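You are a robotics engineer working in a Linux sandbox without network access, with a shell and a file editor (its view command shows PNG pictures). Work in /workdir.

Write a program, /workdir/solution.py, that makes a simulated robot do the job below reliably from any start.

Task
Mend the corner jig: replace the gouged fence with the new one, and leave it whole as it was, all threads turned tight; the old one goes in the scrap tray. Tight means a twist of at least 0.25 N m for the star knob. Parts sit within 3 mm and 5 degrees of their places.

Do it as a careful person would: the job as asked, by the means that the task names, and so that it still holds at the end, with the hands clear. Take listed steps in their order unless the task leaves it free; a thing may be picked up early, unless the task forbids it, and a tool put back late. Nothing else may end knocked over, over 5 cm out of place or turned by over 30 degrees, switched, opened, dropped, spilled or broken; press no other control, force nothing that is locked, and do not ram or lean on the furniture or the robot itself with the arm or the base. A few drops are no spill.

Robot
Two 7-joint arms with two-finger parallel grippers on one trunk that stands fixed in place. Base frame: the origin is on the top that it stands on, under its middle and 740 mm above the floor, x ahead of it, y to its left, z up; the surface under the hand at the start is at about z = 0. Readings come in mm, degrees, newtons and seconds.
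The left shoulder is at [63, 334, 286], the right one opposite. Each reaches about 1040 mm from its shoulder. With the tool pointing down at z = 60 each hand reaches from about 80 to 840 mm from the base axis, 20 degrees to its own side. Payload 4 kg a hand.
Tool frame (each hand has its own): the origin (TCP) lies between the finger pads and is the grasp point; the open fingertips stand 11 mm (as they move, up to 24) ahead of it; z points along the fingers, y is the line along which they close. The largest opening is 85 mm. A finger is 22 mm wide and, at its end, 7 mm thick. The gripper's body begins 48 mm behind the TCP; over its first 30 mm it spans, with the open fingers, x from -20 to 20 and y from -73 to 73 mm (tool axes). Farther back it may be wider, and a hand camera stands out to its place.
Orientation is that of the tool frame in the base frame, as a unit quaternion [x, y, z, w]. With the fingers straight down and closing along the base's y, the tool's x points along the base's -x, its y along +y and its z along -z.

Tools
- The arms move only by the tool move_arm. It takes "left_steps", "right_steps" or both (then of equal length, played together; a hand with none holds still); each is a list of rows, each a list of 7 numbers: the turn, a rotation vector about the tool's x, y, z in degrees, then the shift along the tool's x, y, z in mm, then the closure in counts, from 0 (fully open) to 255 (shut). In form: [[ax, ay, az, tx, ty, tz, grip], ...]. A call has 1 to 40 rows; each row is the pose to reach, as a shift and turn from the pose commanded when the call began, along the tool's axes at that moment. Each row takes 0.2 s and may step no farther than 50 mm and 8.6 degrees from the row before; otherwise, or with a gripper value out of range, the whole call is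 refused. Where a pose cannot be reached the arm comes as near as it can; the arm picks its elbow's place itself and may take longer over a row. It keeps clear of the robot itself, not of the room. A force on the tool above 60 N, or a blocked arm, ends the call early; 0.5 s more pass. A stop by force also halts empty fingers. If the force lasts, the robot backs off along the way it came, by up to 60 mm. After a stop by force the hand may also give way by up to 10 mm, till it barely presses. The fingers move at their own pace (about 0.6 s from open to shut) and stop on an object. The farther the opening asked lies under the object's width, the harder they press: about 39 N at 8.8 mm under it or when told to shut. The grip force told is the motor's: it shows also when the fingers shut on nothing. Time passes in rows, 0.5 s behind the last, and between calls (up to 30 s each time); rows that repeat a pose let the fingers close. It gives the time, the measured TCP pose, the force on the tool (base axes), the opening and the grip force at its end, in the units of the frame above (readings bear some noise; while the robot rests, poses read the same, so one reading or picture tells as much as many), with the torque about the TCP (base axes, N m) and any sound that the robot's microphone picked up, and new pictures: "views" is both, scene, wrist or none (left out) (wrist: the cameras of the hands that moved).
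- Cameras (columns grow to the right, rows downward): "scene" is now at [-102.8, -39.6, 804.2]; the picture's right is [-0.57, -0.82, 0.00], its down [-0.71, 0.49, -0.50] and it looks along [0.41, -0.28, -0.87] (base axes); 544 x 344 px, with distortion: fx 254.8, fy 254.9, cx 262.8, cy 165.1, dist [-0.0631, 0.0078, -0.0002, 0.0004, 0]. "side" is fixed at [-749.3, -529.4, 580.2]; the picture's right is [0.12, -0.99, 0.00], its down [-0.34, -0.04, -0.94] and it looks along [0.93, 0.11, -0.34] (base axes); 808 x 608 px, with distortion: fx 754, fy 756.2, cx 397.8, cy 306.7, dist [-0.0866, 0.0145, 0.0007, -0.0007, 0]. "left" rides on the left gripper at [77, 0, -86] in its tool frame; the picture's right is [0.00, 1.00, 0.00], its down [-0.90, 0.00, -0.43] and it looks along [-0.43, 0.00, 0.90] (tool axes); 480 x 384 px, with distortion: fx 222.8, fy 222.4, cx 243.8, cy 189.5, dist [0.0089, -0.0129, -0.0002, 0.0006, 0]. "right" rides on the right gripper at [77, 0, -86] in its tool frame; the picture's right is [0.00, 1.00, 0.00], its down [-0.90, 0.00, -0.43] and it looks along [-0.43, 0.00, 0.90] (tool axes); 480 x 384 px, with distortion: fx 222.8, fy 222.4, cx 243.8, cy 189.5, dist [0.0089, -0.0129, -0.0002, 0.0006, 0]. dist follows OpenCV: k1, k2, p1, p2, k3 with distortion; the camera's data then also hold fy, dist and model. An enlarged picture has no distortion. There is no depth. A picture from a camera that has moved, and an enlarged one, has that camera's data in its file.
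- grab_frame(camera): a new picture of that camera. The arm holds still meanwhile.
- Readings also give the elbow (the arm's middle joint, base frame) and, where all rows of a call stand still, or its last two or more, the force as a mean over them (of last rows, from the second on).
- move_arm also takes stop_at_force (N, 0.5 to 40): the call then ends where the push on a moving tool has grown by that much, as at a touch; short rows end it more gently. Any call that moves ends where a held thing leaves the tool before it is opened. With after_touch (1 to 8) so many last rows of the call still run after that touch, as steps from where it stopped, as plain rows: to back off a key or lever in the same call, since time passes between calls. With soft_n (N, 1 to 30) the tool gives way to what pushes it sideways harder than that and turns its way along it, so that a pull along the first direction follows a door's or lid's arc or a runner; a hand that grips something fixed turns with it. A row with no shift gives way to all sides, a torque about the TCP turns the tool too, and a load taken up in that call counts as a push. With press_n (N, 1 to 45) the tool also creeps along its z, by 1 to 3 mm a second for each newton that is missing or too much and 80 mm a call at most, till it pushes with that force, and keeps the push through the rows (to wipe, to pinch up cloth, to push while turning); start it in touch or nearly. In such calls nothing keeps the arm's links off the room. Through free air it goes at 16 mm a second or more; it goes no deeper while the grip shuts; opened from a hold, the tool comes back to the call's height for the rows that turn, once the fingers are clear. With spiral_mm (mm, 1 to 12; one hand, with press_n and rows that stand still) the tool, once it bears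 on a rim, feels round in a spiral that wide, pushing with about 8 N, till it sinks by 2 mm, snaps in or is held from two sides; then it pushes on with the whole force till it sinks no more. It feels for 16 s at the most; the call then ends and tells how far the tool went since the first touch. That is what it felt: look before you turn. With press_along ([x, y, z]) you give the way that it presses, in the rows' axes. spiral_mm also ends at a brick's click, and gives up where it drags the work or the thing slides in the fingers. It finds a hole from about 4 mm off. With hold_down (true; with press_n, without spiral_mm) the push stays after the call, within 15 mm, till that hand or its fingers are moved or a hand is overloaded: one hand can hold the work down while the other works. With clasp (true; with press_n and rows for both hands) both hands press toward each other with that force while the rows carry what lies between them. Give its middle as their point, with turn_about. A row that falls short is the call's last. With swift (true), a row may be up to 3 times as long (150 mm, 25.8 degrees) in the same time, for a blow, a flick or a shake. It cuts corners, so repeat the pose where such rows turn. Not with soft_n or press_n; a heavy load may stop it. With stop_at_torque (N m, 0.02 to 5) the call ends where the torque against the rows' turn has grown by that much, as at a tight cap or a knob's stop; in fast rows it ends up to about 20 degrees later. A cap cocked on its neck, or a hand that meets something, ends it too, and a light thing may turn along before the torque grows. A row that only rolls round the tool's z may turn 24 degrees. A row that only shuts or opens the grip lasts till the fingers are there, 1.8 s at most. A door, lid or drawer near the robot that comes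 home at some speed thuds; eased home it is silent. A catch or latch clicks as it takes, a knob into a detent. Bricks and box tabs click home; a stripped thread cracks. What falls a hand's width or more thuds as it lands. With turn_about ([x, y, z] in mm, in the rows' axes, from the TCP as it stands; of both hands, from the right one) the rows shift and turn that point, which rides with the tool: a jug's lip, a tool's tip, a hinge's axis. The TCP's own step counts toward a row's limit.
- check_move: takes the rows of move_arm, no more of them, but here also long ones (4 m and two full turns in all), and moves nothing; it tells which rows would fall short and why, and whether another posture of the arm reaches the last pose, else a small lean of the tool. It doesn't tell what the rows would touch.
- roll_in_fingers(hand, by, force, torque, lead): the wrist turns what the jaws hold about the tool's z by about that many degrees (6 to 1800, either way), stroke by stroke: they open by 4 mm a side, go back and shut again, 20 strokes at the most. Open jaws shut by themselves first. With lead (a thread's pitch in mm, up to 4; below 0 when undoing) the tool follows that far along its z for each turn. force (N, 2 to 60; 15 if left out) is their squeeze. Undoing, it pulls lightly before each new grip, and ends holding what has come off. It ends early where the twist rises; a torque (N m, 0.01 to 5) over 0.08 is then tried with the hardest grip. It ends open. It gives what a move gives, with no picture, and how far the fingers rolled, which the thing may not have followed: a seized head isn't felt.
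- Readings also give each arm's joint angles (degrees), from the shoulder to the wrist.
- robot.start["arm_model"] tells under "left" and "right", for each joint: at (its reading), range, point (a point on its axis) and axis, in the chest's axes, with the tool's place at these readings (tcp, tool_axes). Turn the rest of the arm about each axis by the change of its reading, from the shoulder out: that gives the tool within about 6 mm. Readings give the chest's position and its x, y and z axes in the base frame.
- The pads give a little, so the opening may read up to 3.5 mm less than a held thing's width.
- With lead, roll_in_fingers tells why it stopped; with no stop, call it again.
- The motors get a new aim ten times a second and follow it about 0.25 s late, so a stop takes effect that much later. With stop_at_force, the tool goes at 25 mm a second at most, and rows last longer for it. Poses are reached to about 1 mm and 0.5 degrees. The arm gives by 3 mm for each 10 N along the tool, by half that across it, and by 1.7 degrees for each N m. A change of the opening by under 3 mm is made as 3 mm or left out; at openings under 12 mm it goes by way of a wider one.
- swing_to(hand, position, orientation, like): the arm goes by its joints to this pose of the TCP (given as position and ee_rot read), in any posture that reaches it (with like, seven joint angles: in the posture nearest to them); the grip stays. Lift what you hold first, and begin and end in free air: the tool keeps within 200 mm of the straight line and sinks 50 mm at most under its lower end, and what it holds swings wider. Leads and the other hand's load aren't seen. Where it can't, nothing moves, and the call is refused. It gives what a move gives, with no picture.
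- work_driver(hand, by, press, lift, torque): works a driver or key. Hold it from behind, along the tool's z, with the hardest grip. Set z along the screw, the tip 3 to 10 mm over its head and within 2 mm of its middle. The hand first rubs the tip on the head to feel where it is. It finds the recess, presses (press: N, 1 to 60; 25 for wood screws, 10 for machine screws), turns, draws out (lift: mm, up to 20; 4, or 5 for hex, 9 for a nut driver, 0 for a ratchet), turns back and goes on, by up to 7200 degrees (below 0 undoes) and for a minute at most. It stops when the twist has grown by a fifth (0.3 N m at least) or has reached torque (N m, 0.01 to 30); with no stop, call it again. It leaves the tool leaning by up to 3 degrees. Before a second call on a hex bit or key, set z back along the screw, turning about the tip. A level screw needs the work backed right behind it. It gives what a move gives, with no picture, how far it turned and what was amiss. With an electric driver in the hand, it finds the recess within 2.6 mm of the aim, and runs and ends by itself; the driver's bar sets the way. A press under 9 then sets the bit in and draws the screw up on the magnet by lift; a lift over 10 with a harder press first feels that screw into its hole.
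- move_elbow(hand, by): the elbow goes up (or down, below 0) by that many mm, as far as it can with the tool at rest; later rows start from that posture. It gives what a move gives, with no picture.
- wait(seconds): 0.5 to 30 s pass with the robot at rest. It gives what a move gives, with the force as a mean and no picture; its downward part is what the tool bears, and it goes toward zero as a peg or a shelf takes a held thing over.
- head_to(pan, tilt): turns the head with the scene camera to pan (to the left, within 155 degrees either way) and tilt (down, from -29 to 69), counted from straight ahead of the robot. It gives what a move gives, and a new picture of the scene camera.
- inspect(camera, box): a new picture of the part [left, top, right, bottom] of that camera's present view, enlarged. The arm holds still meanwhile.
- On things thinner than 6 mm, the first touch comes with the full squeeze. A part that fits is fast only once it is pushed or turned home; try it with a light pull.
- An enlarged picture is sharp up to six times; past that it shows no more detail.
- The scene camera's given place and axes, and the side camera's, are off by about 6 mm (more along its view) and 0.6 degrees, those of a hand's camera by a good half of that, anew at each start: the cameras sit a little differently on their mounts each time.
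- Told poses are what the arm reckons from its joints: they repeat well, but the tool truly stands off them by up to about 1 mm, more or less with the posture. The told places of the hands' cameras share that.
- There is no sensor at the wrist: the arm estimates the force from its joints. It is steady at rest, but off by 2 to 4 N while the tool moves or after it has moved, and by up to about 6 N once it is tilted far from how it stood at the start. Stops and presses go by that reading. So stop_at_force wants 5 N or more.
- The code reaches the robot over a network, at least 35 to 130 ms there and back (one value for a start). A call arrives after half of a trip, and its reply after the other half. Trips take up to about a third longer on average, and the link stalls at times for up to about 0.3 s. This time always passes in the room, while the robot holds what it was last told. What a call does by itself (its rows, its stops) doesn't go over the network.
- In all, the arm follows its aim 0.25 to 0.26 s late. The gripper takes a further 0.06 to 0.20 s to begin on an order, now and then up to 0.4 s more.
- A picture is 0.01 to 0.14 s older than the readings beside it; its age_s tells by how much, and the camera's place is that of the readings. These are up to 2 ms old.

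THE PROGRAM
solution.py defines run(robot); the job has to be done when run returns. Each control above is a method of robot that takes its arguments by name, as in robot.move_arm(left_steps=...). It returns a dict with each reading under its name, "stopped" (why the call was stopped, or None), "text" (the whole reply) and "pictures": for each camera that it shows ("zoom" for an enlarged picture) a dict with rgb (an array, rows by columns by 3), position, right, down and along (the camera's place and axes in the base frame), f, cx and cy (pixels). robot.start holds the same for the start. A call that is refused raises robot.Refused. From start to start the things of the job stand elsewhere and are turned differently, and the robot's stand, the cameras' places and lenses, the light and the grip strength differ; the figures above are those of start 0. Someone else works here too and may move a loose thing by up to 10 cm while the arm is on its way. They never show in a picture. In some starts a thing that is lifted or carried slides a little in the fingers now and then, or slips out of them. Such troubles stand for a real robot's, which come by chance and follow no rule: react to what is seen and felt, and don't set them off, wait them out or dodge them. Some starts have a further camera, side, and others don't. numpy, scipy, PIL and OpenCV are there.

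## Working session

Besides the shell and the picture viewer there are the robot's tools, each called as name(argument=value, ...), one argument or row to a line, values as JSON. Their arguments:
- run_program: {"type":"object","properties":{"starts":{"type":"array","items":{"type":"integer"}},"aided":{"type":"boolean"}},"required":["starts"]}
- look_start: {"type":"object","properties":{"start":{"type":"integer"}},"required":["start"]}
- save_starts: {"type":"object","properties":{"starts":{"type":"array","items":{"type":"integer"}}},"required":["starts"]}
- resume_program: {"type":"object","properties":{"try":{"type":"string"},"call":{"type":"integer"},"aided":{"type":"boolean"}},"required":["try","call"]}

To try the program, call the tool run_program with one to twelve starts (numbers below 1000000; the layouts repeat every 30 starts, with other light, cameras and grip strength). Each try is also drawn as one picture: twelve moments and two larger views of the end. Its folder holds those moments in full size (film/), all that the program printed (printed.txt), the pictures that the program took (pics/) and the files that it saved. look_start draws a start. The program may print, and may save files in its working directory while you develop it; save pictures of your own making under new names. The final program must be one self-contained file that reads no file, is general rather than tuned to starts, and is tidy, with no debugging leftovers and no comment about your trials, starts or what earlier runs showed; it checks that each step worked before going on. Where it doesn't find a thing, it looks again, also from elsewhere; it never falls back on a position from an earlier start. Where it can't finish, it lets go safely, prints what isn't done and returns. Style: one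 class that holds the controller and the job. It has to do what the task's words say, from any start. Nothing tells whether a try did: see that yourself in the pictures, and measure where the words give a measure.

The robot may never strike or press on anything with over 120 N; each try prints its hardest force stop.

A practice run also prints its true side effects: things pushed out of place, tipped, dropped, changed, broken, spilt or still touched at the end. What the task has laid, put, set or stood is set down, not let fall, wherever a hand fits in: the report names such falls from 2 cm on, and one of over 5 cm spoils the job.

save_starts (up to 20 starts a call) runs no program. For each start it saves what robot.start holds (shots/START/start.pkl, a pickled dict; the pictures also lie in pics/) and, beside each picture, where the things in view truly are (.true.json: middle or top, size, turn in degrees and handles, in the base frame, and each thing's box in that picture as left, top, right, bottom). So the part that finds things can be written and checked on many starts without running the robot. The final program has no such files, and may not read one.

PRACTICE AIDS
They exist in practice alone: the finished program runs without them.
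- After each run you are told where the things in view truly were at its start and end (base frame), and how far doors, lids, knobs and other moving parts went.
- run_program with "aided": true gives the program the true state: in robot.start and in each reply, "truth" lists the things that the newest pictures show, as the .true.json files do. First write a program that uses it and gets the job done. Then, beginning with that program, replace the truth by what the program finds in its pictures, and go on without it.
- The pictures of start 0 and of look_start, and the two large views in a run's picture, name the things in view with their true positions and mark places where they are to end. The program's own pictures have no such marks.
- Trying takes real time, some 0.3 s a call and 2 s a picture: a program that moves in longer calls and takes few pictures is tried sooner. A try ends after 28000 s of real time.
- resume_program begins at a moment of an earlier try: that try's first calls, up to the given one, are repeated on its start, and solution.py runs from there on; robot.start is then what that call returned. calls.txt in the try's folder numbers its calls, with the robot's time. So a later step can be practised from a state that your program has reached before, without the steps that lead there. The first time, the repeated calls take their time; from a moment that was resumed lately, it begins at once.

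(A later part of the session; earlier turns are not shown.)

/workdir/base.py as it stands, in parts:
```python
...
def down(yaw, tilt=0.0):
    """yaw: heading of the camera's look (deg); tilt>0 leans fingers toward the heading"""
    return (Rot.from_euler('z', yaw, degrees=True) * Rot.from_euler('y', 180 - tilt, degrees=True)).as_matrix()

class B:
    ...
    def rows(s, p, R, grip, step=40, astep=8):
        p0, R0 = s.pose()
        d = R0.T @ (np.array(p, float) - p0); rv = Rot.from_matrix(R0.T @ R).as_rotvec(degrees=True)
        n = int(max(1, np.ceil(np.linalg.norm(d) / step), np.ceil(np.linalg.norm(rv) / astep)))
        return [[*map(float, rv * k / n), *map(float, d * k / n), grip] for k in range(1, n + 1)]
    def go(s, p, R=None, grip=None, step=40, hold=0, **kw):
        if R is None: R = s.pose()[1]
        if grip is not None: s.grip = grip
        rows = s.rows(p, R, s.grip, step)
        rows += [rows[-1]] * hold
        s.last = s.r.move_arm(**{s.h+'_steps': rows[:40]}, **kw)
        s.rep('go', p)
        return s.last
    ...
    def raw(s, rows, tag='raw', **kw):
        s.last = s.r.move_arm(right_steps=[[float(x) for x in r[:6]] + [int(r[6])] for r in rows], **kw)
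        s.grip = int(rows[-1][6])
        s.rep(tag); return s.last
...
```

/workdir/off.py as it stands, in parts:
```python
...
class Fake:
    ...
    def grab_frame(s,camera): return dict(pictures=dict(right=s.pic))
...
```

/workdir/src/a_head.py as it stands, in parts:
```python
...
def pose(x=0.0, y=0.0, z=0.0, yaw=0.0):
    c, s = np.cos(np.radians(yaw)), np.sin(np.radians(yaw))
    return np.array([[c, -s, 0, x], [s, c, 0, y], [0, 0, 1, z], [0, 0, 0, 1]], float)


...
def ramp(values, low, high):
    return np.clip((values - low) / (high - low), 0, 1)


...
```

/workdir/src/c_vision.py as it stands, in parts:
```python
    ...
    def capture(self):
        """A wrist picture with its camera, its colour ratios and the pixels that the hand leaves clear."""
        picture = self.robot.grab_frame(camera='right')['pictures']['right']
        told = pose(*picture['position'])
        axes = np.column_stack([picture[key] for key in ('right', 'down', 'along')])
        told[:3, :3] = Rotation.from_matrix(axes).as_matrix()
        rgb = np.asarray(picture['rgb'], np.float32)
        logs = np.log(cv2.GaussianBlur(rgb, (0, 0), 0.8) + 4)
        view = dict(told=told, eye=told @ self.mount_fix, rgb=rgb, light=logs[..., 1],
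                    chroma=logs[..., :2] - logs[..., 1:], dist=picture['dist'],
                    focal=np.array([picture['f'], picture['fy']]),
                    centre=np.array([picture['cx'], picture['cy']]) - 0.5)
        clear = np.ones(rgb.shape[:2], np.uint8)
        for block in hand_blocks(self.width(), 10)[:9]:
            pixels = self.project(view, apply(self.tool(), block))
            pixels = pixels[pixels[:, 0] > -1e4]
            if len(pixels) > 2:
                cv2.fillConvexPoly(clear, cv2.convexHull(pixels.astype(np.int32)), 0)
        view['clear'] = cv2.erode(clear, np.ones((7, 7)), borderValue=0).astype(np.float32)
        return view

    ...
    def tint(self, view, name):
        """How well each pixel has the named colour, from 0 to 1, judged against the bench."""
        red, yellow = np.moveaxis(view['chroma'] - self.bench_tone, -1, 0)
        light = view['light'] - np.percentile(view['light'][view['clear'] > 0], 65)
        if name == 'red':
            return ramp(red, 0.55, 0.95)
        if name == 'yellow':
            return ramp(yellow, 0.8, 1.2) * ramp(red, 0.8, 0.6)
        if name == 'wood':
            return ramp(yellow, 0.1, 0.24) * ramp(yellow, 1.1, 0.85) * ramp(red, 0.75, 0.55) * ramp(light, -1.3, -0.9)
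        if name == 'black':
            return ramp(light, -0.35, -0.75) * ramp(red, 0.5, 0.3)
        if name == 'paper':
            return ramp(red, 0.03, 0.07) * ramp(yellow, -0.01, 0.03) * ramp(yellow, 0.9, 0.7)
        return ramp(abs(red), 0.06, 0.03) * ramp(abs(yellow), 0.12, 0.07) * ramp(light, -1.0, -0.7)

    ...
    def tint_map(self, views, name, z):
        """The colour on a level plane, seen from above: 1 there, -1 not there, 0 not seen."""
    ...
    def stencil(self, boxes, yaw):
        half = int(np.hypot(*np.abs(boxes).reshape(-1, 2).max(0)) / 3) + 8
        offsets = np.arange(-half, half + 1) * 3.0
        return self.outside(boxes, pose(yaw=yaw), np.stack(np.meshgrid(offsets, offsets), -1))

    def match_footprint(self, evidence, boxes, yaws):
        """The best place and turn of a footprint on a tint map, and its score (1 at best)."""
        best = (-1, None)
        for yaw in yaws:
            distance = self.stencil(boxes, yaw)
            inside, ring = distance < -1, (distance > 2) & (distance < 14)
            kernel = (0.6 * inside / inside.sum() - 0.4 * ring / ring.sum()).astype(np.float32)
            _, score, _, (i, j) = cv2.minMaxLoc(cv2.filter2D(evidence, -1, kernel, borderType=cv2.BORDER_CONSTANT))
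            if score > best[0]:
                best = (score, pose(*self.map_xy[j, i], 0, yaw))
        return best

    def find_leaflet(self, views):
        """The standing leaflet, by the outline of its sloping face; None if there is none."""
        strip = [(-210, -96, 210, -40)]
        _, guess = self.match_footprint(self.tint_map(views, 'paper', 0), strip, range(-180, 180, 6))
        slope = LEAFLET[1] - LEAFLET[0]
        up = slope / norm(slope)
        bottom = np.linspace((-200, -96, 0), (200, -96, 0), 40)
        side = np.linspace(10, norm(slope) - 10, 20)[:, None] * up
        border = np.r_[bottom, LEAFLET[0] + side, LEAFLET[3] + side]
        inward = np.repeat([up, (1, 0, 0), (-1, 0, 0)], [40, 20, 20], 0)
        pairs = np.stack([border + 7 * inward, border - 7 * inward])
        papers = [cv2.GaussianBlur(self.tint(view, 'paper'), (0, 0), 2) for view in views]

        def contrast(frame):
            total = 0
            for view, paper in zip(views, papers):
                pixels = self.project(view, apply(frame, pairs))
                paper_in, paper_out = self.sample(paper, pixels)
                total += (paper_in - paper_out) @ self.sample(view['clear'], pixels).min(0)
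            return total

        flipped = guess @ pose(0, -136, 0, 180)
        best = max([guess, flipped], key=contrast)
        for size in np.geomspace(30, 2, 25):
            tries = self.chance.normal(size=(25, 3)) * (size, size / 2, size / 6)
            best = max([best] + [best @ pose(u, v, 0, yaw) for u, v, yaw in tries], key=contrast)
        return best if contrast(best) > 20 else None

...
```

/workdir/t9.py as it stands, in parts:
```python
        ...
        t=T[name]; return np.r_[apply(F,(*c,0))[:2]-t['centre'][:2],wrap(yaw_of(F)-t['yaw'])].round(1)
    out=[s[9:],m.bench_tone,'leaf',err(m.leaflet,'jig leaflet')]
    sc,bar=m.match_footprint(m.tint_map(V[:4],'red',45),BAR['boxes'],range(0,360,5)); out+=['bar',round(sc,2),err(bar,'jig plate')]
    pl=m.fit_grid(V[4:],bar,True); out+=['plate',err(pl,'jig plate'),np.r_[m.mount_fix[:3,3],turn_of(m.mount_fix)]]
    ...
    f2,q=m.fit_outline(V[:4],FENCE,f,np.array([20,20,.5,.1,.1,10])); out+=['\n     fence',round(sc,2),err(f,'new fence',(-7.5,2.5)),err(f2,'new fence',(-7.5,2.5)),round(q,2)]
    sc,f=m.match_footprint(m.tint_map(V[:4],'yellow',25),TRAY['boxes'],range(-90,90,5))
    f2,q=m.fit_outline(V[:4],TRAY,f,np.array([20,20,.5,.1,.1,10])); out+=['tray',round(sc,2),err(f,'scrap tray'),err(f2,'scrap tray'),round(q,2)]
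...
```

```bash
cd /workdir && python3 - <<'E'
s=open('src/c_vision.py').read()
s=s.replace("""        logs = np.log(cv2.GaussianBlur(rgb, (0, 0), 0.8) + 4)
        view = dict(told=told, eye=told @ self.mount_fix, rgb=rgb, light=logs[..., 1],
""","""        soft = cv2.GaussianBlur(rgb, (0, 0), 0.8)
        logs = np.log(soft + 4) - np.log(1 - (soft / 260) ** 6) / 6  # the second term undoes the highlights' roll-off
        view = dict(told=told, eye=told @ self.mount_fix, rgb=rgb, light=logs[..., 1],
""")
s=s.replace("ramp(yellow, 0.1, 0.24) * ramp(yellow, 1.1, 0.85)","ramp(yellow, 0.09, 0.18) * ramp(yellow, 1.0, 0.8)")
s=s.replace("ramp(red, 0.03, 0.07) * ramp(yellow, -0.01, 0.03) * ramp(yellow, 0.9, 0.7)","ramp(red, 0.015, 0.04) * ramp(yellow, 0.9, 0.7)")
s=s.replace("ramp(abs(red), 0.06, 0.03) * ramp(abs(yellow), 0.12, 0.07)","ramp(abs(red), 0.05, 0.025) * ramp(abs(yellow), 0.14, 0.08)")
s=s.replace("""    def match_footprint(self, evidence, boxes, yaws):
        \"\"\"The best place and turn of a footprint on a tint map, and its score (1 at best).\"\"\"
        best = (-1, None)
        for yaw in yaws:
            distance = self.stencil(boxes, yaw)
            inside, ring = distance < -1, (distance > 2) & (distance < 14)
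""","""    def match_footprint(self, evidence, boxes, yaws, ignore=()):
        \"\"\"The best place and turn of a footprint on a tint map, and its score (1 at best).\"\"\"
        best = (-1, None)
        for yaw in yaws:
            inside = self.stencil(boxes, yaw) < -1
            ring = abs(self.stencil([*boxes, *ignore], yaw) - 8) < 6
            if ignore:
                ring &= self.stencil(boxes, yaw) < 14
""")
s=s.replace("""        strip = [(-210, -96, 210, -40)]
        _, guess = self.match_footprint(self.tint_map(views, 'paper', 0), strip, range(-180, 180, 6))
""","""        _, guess = self.match_footprint(self.tint_map(views, 'paper', 0), [(-210, -96, 210, -56)],
                                        range(-180, 180, 4), ignore=[(-210, -56, 210, -30)])
""")
s=s.replace("""        flipped = guess @ pose(0, -136, 0, 180)
        best = max([guess, flipped], key=contrast)
""","""        best = max((guess @ pose(u) for u in range(-300, 301, 6)), key=contrast)
""")
s=s.replace("np.geomspace(30, 2, 25)","np.geomspace(16, 2, 20)")
s=s.replace("return best if contrast(best) > 20 else None","self.dbg = contrast(best)\n        return best if contrast(best) > 20 else None")
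open('src/c_vision.py','w').write(s)
E
sed -i "s/'leaf',err(m.leaflet,'jig leaflet')/'leaf',err(m.leaflet,'jig leaflet'),round(m.dbg)/" t9.py; python3 t9.py
```

```text
start1 [-0.02  0.08] leaf [ 0.3 -1.6  0.5] 124 bar 0.69 [ 2. -3.  0.] plate [0.4 0.6 0.1] [ 2.37  0.2   4.68 -0.2  -0.27  0.06] 
     fence 0.89 [1.4 1.7 0. ] [ 0.1  1.9 -0.2] 0.82 tray 0.87 [3. 1. 0.] [2.9 0.3 0.2] 0.94 [0, 24, 5, 0, 20, 24, 24, 24, 24] 0.9 5.6
start13 [0.01 0.08] leaf [-3.1  1.7  0.2] 105 bar 0.7 [ 0. -1.  0.] plate [-0.3  0.7  0.1] [-0.88 -0.48 -0.78  0.07 -0.04  0.05] 
     fence 0.9 [ 1.5 -1.5  0. ] [ 1.3 -1.5 -0. ] 0.89 tray 0.94 [4. 0. 0.] [-0.6  0.8  0.2] 0.95 [24, 21, 0, 0, 20, 24, 24, 24, 24] 1.0 6.0
start14 [0.02 0.11] leaf [0.6 4.  0.2] 105 bar 0.71 [-1.  3.  0.] plate [ 0.5 -0.3 -0.4] [-0.44 -1.79  1.39  0.53 -0.03  0.19] 
     fence 0.85 [ 0.7 -3.4 -1. ] [-0.6 -0.6 -0.7] 0.83 tray 0.91 [ 0. -5.  0.] [ 0.8 -2.8 -0.4] 0.92 [24, 24, 6, 0, 20, 22, 24, 24, 24] 1.0 5.6
start2 [-0.02  0.07] leaf [-0.2 -0.5  0.2] 132 bar 0.69 [ 2. -3.  0.] plate [ 0.1 -0.2 -0. ] [ 0.36 -0.28 -1.47 -0.11 -0.12 -0.01] 
     fence 0.85 [ 2.1 -2.7  2. ] [0.2 0.1 0.2] 0.89 tray 0.91 [3. 1. 0.] [ 1.3 -0.5 -0. ] 0.97 [24, 24, 6, 0, 20, 24, 24, 24, 24] 1.0 5.6
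start22 [0.01 0.07] leaf [-556.3 -271.1 -172.9] 66 bar 0.71 [ 3. -1.  0.] plate [-0.1  0.6  0.2] [ 0.62 -0.19  2.88  0.38  0.08  0.27] 
     fence 0.85 [-0.3 -0.4  2. ] [0.1 0.3 0.7] 0.93 tray 0.92 [4. 0. 0.] [ 0.2  0.8 -0. ] 0.97 [24, 21, 0, 0, 20, 24, 24, 24, 24] 1.0 6.4
start23 [0.03 0.08] leaf [-3.3  0.6  0. ] 124 bar 0.65 [-1. -3.  0.] plate [0.3 0.1 0.1] [-1.63  1.89 -5.66  0.09 -0.06 -0.  ] 
     fence 0.83 [ 3.1 -0.7  2. ] [ 0.2 -0.  -0.4] 0.87 tray 0.91 [3. 1. 0.] [ 0.8 -0.6 -0.1] 0.92 [24, 24, 6, 0, 20, 24, 24, 24, 24] 0.9 5.4
start3 [-0.02  0.07] leaf [-3.4  2.1  0.4] 115 bar 0.72 [-1. -3.  0.] plate [1.1 0.  0.1] [-2.87 -0.87  1.09  0.01 -0.26 -0.01] 
     fence 0.84 [ 2.8 -1.1 -0. ] [0.3 0.2 0.1] 0.92 tray 0.89 [ 6. -2.  0.] [ 3.6 -1.3  0.1] 0.97 [24, 24, 6, 0, 20, 24, 24, 24, 24] 0.9 5.6
start4 [-0.02  0.04] leaf [-469.6 -406.7 -170.3] 68 bar 0.67 [5. 0. 0.] plate [ 0.3  0.  -0. ] [ 2.76 -2.61 -0.18 -0.13 -0.04  0.13] 
     fence 0.9 [ 0.6 -0.7  1. ] [-0.5  0.8  0.1] 0.9 tray 0.92 [ 3. -2.  0.] [ 1.7 -0.8 -0.1] 0.98 [24, 24, 4, 0, 20, 22, 24, 24, 24] 0.9 5.5
start5 [-0.01  0.06] leaf [-0.7 -3.  -0.9] 105 bar 0.69 [-1. -3.  0.] plate [-1.3  0.7 -0. ] [-0.82  2.81  2.43  0.26  0.43 -0.06] 
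     fence 0.88 [ 1.8 -2.   2. ] [-0.9 -0.4  0.2] 0.84 tray 0.94 [3. 1. 0.] [-1.7  0.8 -0. ] 0.99 [20, 24, 0, 0, 20, 24, 24, 24, 23] 0.9 5.9
start7 [0.05 0.12] leaf [-566.7 -292.5  172.7] 67 bar 0.66 [-3. -4.  0.] plate [0.2 0.1 0. ] [-1.58  1.92 -0.62 -0.06 -0.04 -0.02] 
     fence 0.86 [ 3.1 -1.1  1. ] [ 0.3 -0.4 -0.5] 0.89 tray 0.92 [ 4. -3.  0.] [ 0.2 -0.1 -0.1] 0.95 [24, 21, 0, 0, 20, 24, 24, 24, 24] 1.0 6.2
start8 [0.05 0.08] leaf [ 1.2  0.7 -0.1] 124 bar 0.65 [ 3. -4.  0.] plate [0.8 0.4 0. ] [-0.09  0.5   0.26 -0.19  0.28  0.17] 
     fence 0.91 [ 0.9  0.2 -1. ] [1.1 0.8 0.5] 0.91 tray 0.92 [4. 0. 0.] [ 2.1  1.5 -0.1] 0.97 [24, 21, 0, 0, 20, 24, 24, 24, 24] 0.9 6.3
start9 [0.02 0.07] leaf [0.2 2.4 1.3] 124 bar 0.65 [-1.  0.  0.] plate [-0.2  0.1  0.1] [-0.74 -1.7   3.58  0.09  0.24  0.17] 
     fence 0.92 [-0.3  1.7  1. ] [-0.7  0.2  0.3] 0.84 tray 0.85 [3. 1. 0.] [ 1.7 -0.1  0.4] 0.95 [0, 24, 6, 0, 20, 24, 23, 24, 24] 1.0 6.0
```

```bash
cd /workdir && python3 - <<'E'
s=open('src/c_vision.py').read()
s=s.replace('''        """The best place and turn of a footprint on a tint map, and its score (1 at best)."""
        best = (-1, None)
''','''        """For each turn, the score (1 at best) and place of a footprint on a tint map; the best first."""
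        matches = []
''')
s=s.replace("""            if score > best[0]:
                best = (score, pose(*self.map_xy[j, i], 0, yaw))
        return best
""","""            matches.append((score, pose(*self.map_xy[j, i], 0, yaw)))
        return sorted(matches, key=lambda match: -match[0])
""")
s=s.replace("""        _, guess = self.match_footprint(self.tint_map(views, 'paper', 0), [(-210, -96, 210, -56)],
                                        range(-180, 180, 4), ignore=[(-210, -56, 210, -30)])
""","""        matches = self.match_footprint(self.tint_map(views, 'paper', 0), [(-210, -96, 210, -56)],
                                       range(-180, 180, 4), ignore=[(-210, -56, 210, -30)])
""")
s=s.replace("best = max((guess @ pose(u) for u in range(-300, 301, 6)), key=contrast)","best = max((guess @ pose(u) for _, guess in matches[:12] for u in range(-120, 121, 6)), key=contrast)")
s=s.replace("ramp(red, 0.015, 0.04) * ramp(yellow, 0.9, 0.7)","ramp(red, 0.015, 0.04) * ramp(yellow, -0.05, -0.01) * ramp(yellow, 0.9, 0.7)")
open('src/c_vision.py','w').write(s)
E
sed -i 's/range(0,360,5))/range(0,360,5))[0]/; s/range(-90,90,5))/range(-90,90,5))[0]/' t9.py; python3 t9.py | grep leaf | cut -c1-70
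python3 - <<'E'
s=open('/workdir/base.py').read()
s+='''
def cam(b):
    p=b.r.grab_frame(camera='right')['pictures']['right']
    return np.array(p['position']), Rot.from_matrix(np.c_[p['right'],p['down'],p['along']])
def run(robot):
    b=B(robot); b.rep=lambda *a: None
    b.go([420,-480,200],down(0)); b.go([420,-480,200],down(120))
    def step(rows,tag,**kw):
        p0,R0=b.pose(); c0=cam(b)[1]; b.raw(rows,**kw); p1,R1=b.pose(); c1=cam(b)[1]
        print(tag, rows[-1][:6], '->', (R0.T@(p1-p0)).round(2), (R0.T@(c1*c0.inv()).as_rotvec(degrees=True)).round(2))
    for d in (0.2,0.2,-0.4,0.6,-0.8,0.95,-1.2): step([[0,0,0,d,0,0,0]],'x')
    for d in (0.1,-0.2,0.4,-0.7): step([[0,0,d,0,0,0,0]],'rz')
    for d in (0.2,-0.4): step([[d,0,0,0,0,0,0]],'rx')
    for d in (0.3,-0.3): step([[0,0,0,0,d,0,0]],'y guarded',stop_at_force=8)
    for d in (0.3,-0.3): step([[0,0,0,0,d,0,0]]*2,'y soft',soft_n=10)
'''
open('/workdir/solution.py','w').write(s)
E
```

```text
start1 [-0.02  0.08] leaf [ 0.3 -1.6  0.5] 125 bar 0.69 [ 2. -3.  0.] 
start13 [0.01 0.08] leaf [-3.1  1.7  0.2] 105 bar 0.7 [ 0. -1.  0.] pl
start14 [0.02 0.11] leaf [0.6 4.  0.2] 105 bar 0.71 [-1.  3.  0.] plat
start2 [-0.02  0.07] leaf [-0.2 -0.5  0.2] 132 bar 0.69 [ 2. -3.  0.] 
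start22 [0.01 0.07] leaf [0.1 8.  1.1] 94 bar 0.71 [ 3. -1.  0.] plate
start23 [0.03 0.08] leaf [-3.3  0.6  0. ] 124 bar 0.65 [-1. -3.  0.] p
start3 [-0.02  0.07] leaf [-3.4  2.1  0.4] 115 bar 0.72 [-1. -3.  0.] 
start4 [-0.02  0.04] leaf [1.1 3.3 0.8] 118 bar 0.67 [5. 0. 0.] plate 
start5 [-0.01  0.06] leaf [-0.7 -3.  -0.9] 105 bar 0.69 [-1. -3.  0.] 
start7 [0.05 0.12] leaf [-3.8 -1.8  0.1] 98 bar 0.66 [-3. -4.  0.] pla
start8 [0.05 0.08] leaf [ 1.2  0.7 -0.1] 124 bar 0.65 [ 3. -4.  0.] pl
start9 [0.02 0.07] leaf [0.2 2.4 1.3] 124 bar 0.65 [-1.  0.  0.] plate
```

run_program(
  starts=[0],
  aided=true,
)

```text
start 0: the program ran to its end; ended at 20 s after 53 calls; force stops 0; side effects: none; picture: runs/010_start0/film.png
truly, at the start (base frame, mm): new fence middle [188.0, -196.0, 9.0], turned 3.0 degrees; clamp bar middle [356.0, -367.0, 40.0], turned -45.0 degrees; star knob middle [434.0, -379.0, 59.0], turned -45.0 degrees; star knob middle [278.0, -347.0, 59.0], turned -45.0 degrees; gouged fence middle [358.0, -381.0, 26.0], turned -45.0 degrees; scrap tray top [573.0, -572.0, 4.0], turned -45.0 degrees; jig plate middle [361.0, -388.0, 26.0], turned -45.0 degrees; scrap tray middle [573.0, -572.0, 18.0], turned -45.0 degrees; jig leaflet middle [641.0, -261.0, 133.0], turned -29.0 degrees
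truly, at the end (base frame, mm): new fence middle [188.0, -196.0, 9.0], turned 3.0 degrees; clamp bar middle [356.0, -367.0, 40.0], turned -45.0 degrees; star knob middle [434.0, -379.0, 59.0], turned -45.0 degrees; star knob middle [278.0, -347.0, 59.0], turned -45.0 degrees; gouged fence middle [358.0, -381.0, 26.0], turned -45.0 degrees; scrap tray top [573.0, -572.0, 4.0], turned -45.0 degrees; jig plate middle [361.0, -388.0, 26.0], turned -45.0 degrees; scrap tray middle [573.0, -572.0, 18.0], turned -45.0 degrees; jig leaflet middle [641.0, -261.0, 133.0], turned -29.0 degrees
x [0, 0, 0, 0.2, 0, 0] -> [ 0.1  -0.17 -0.1 ] [-0.01 -0.01  0.13]
x [0, 0, 0, 0.2, 0, 0] -> [0. 0. 0.] [0. 0. 0.]
x [0, 0, 0, -0.4, 0, 0] -> [-0.05  0.09  0.  ] [ 0. -0. -0.]
x [0, 0, 0, 0.6, 0, 0] -> [ 0.05 -0.09 -0.  ] [-0.  0.  0.]
x [0, 0, 0, -0.8, 0, 0] -> [0. 0. 0.] [ 0. -0. -0.]
x [0, 0, 0, 0.95, 0, 0] -> [ 0.89 -0.52 -0.6 ] [ 0.03  0.02 -0.01]
x [0, 0, 0, -1.2, 0, 0] -> [-0.84  0.44  0.5 ] [-0.01 -0.01 -0.01]
rz [0, 0, 0.1, 0, 0, 0] -> [0.09 0.05 0.  ] [ 0. -0.  0.]
rz [0, 0, -0.2, 0, 0, 0] -> [0. 0. 0.] [0. 0. 0.]
rz [0, 0, 0.4, 0, 0, 0] -> [0. 0. 0.] [-0.  0.  0.]
rz [0, 0, -0.7, 0, 0, 0] -> [0.09 0.05 0.  ] [-0.    0.02 -0.51]
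rx [0.2, 0, 0, 0, 0, 0] -> [0.03 0.14 0.1 ] [ 0.45 -0.2   0.01]
rx [-0.4, 0, 0, 0, 0, 0] -> [-1.23  0.31 -0.2 ] [-0.44  0.21 -0.02]
y guarded [0, 0, 0, 0, 0.3, 0] -> [ 0.14 -0.03  0.  ] [ 0.01 -0.    0.  ]
y guarded [0, 0, 0, 0, -0.3, 0] -> [0. 0. 0.] [-0. -0. -0.]
y soft [0, 0, 0, 0, 0.3, 0] -> [0. 0. 0.] [0. 0. 0.]
y soft [0, 0, 0, 0, -0.3, 0] -> [0. 0. 0.] [0. 0. 0.]
```

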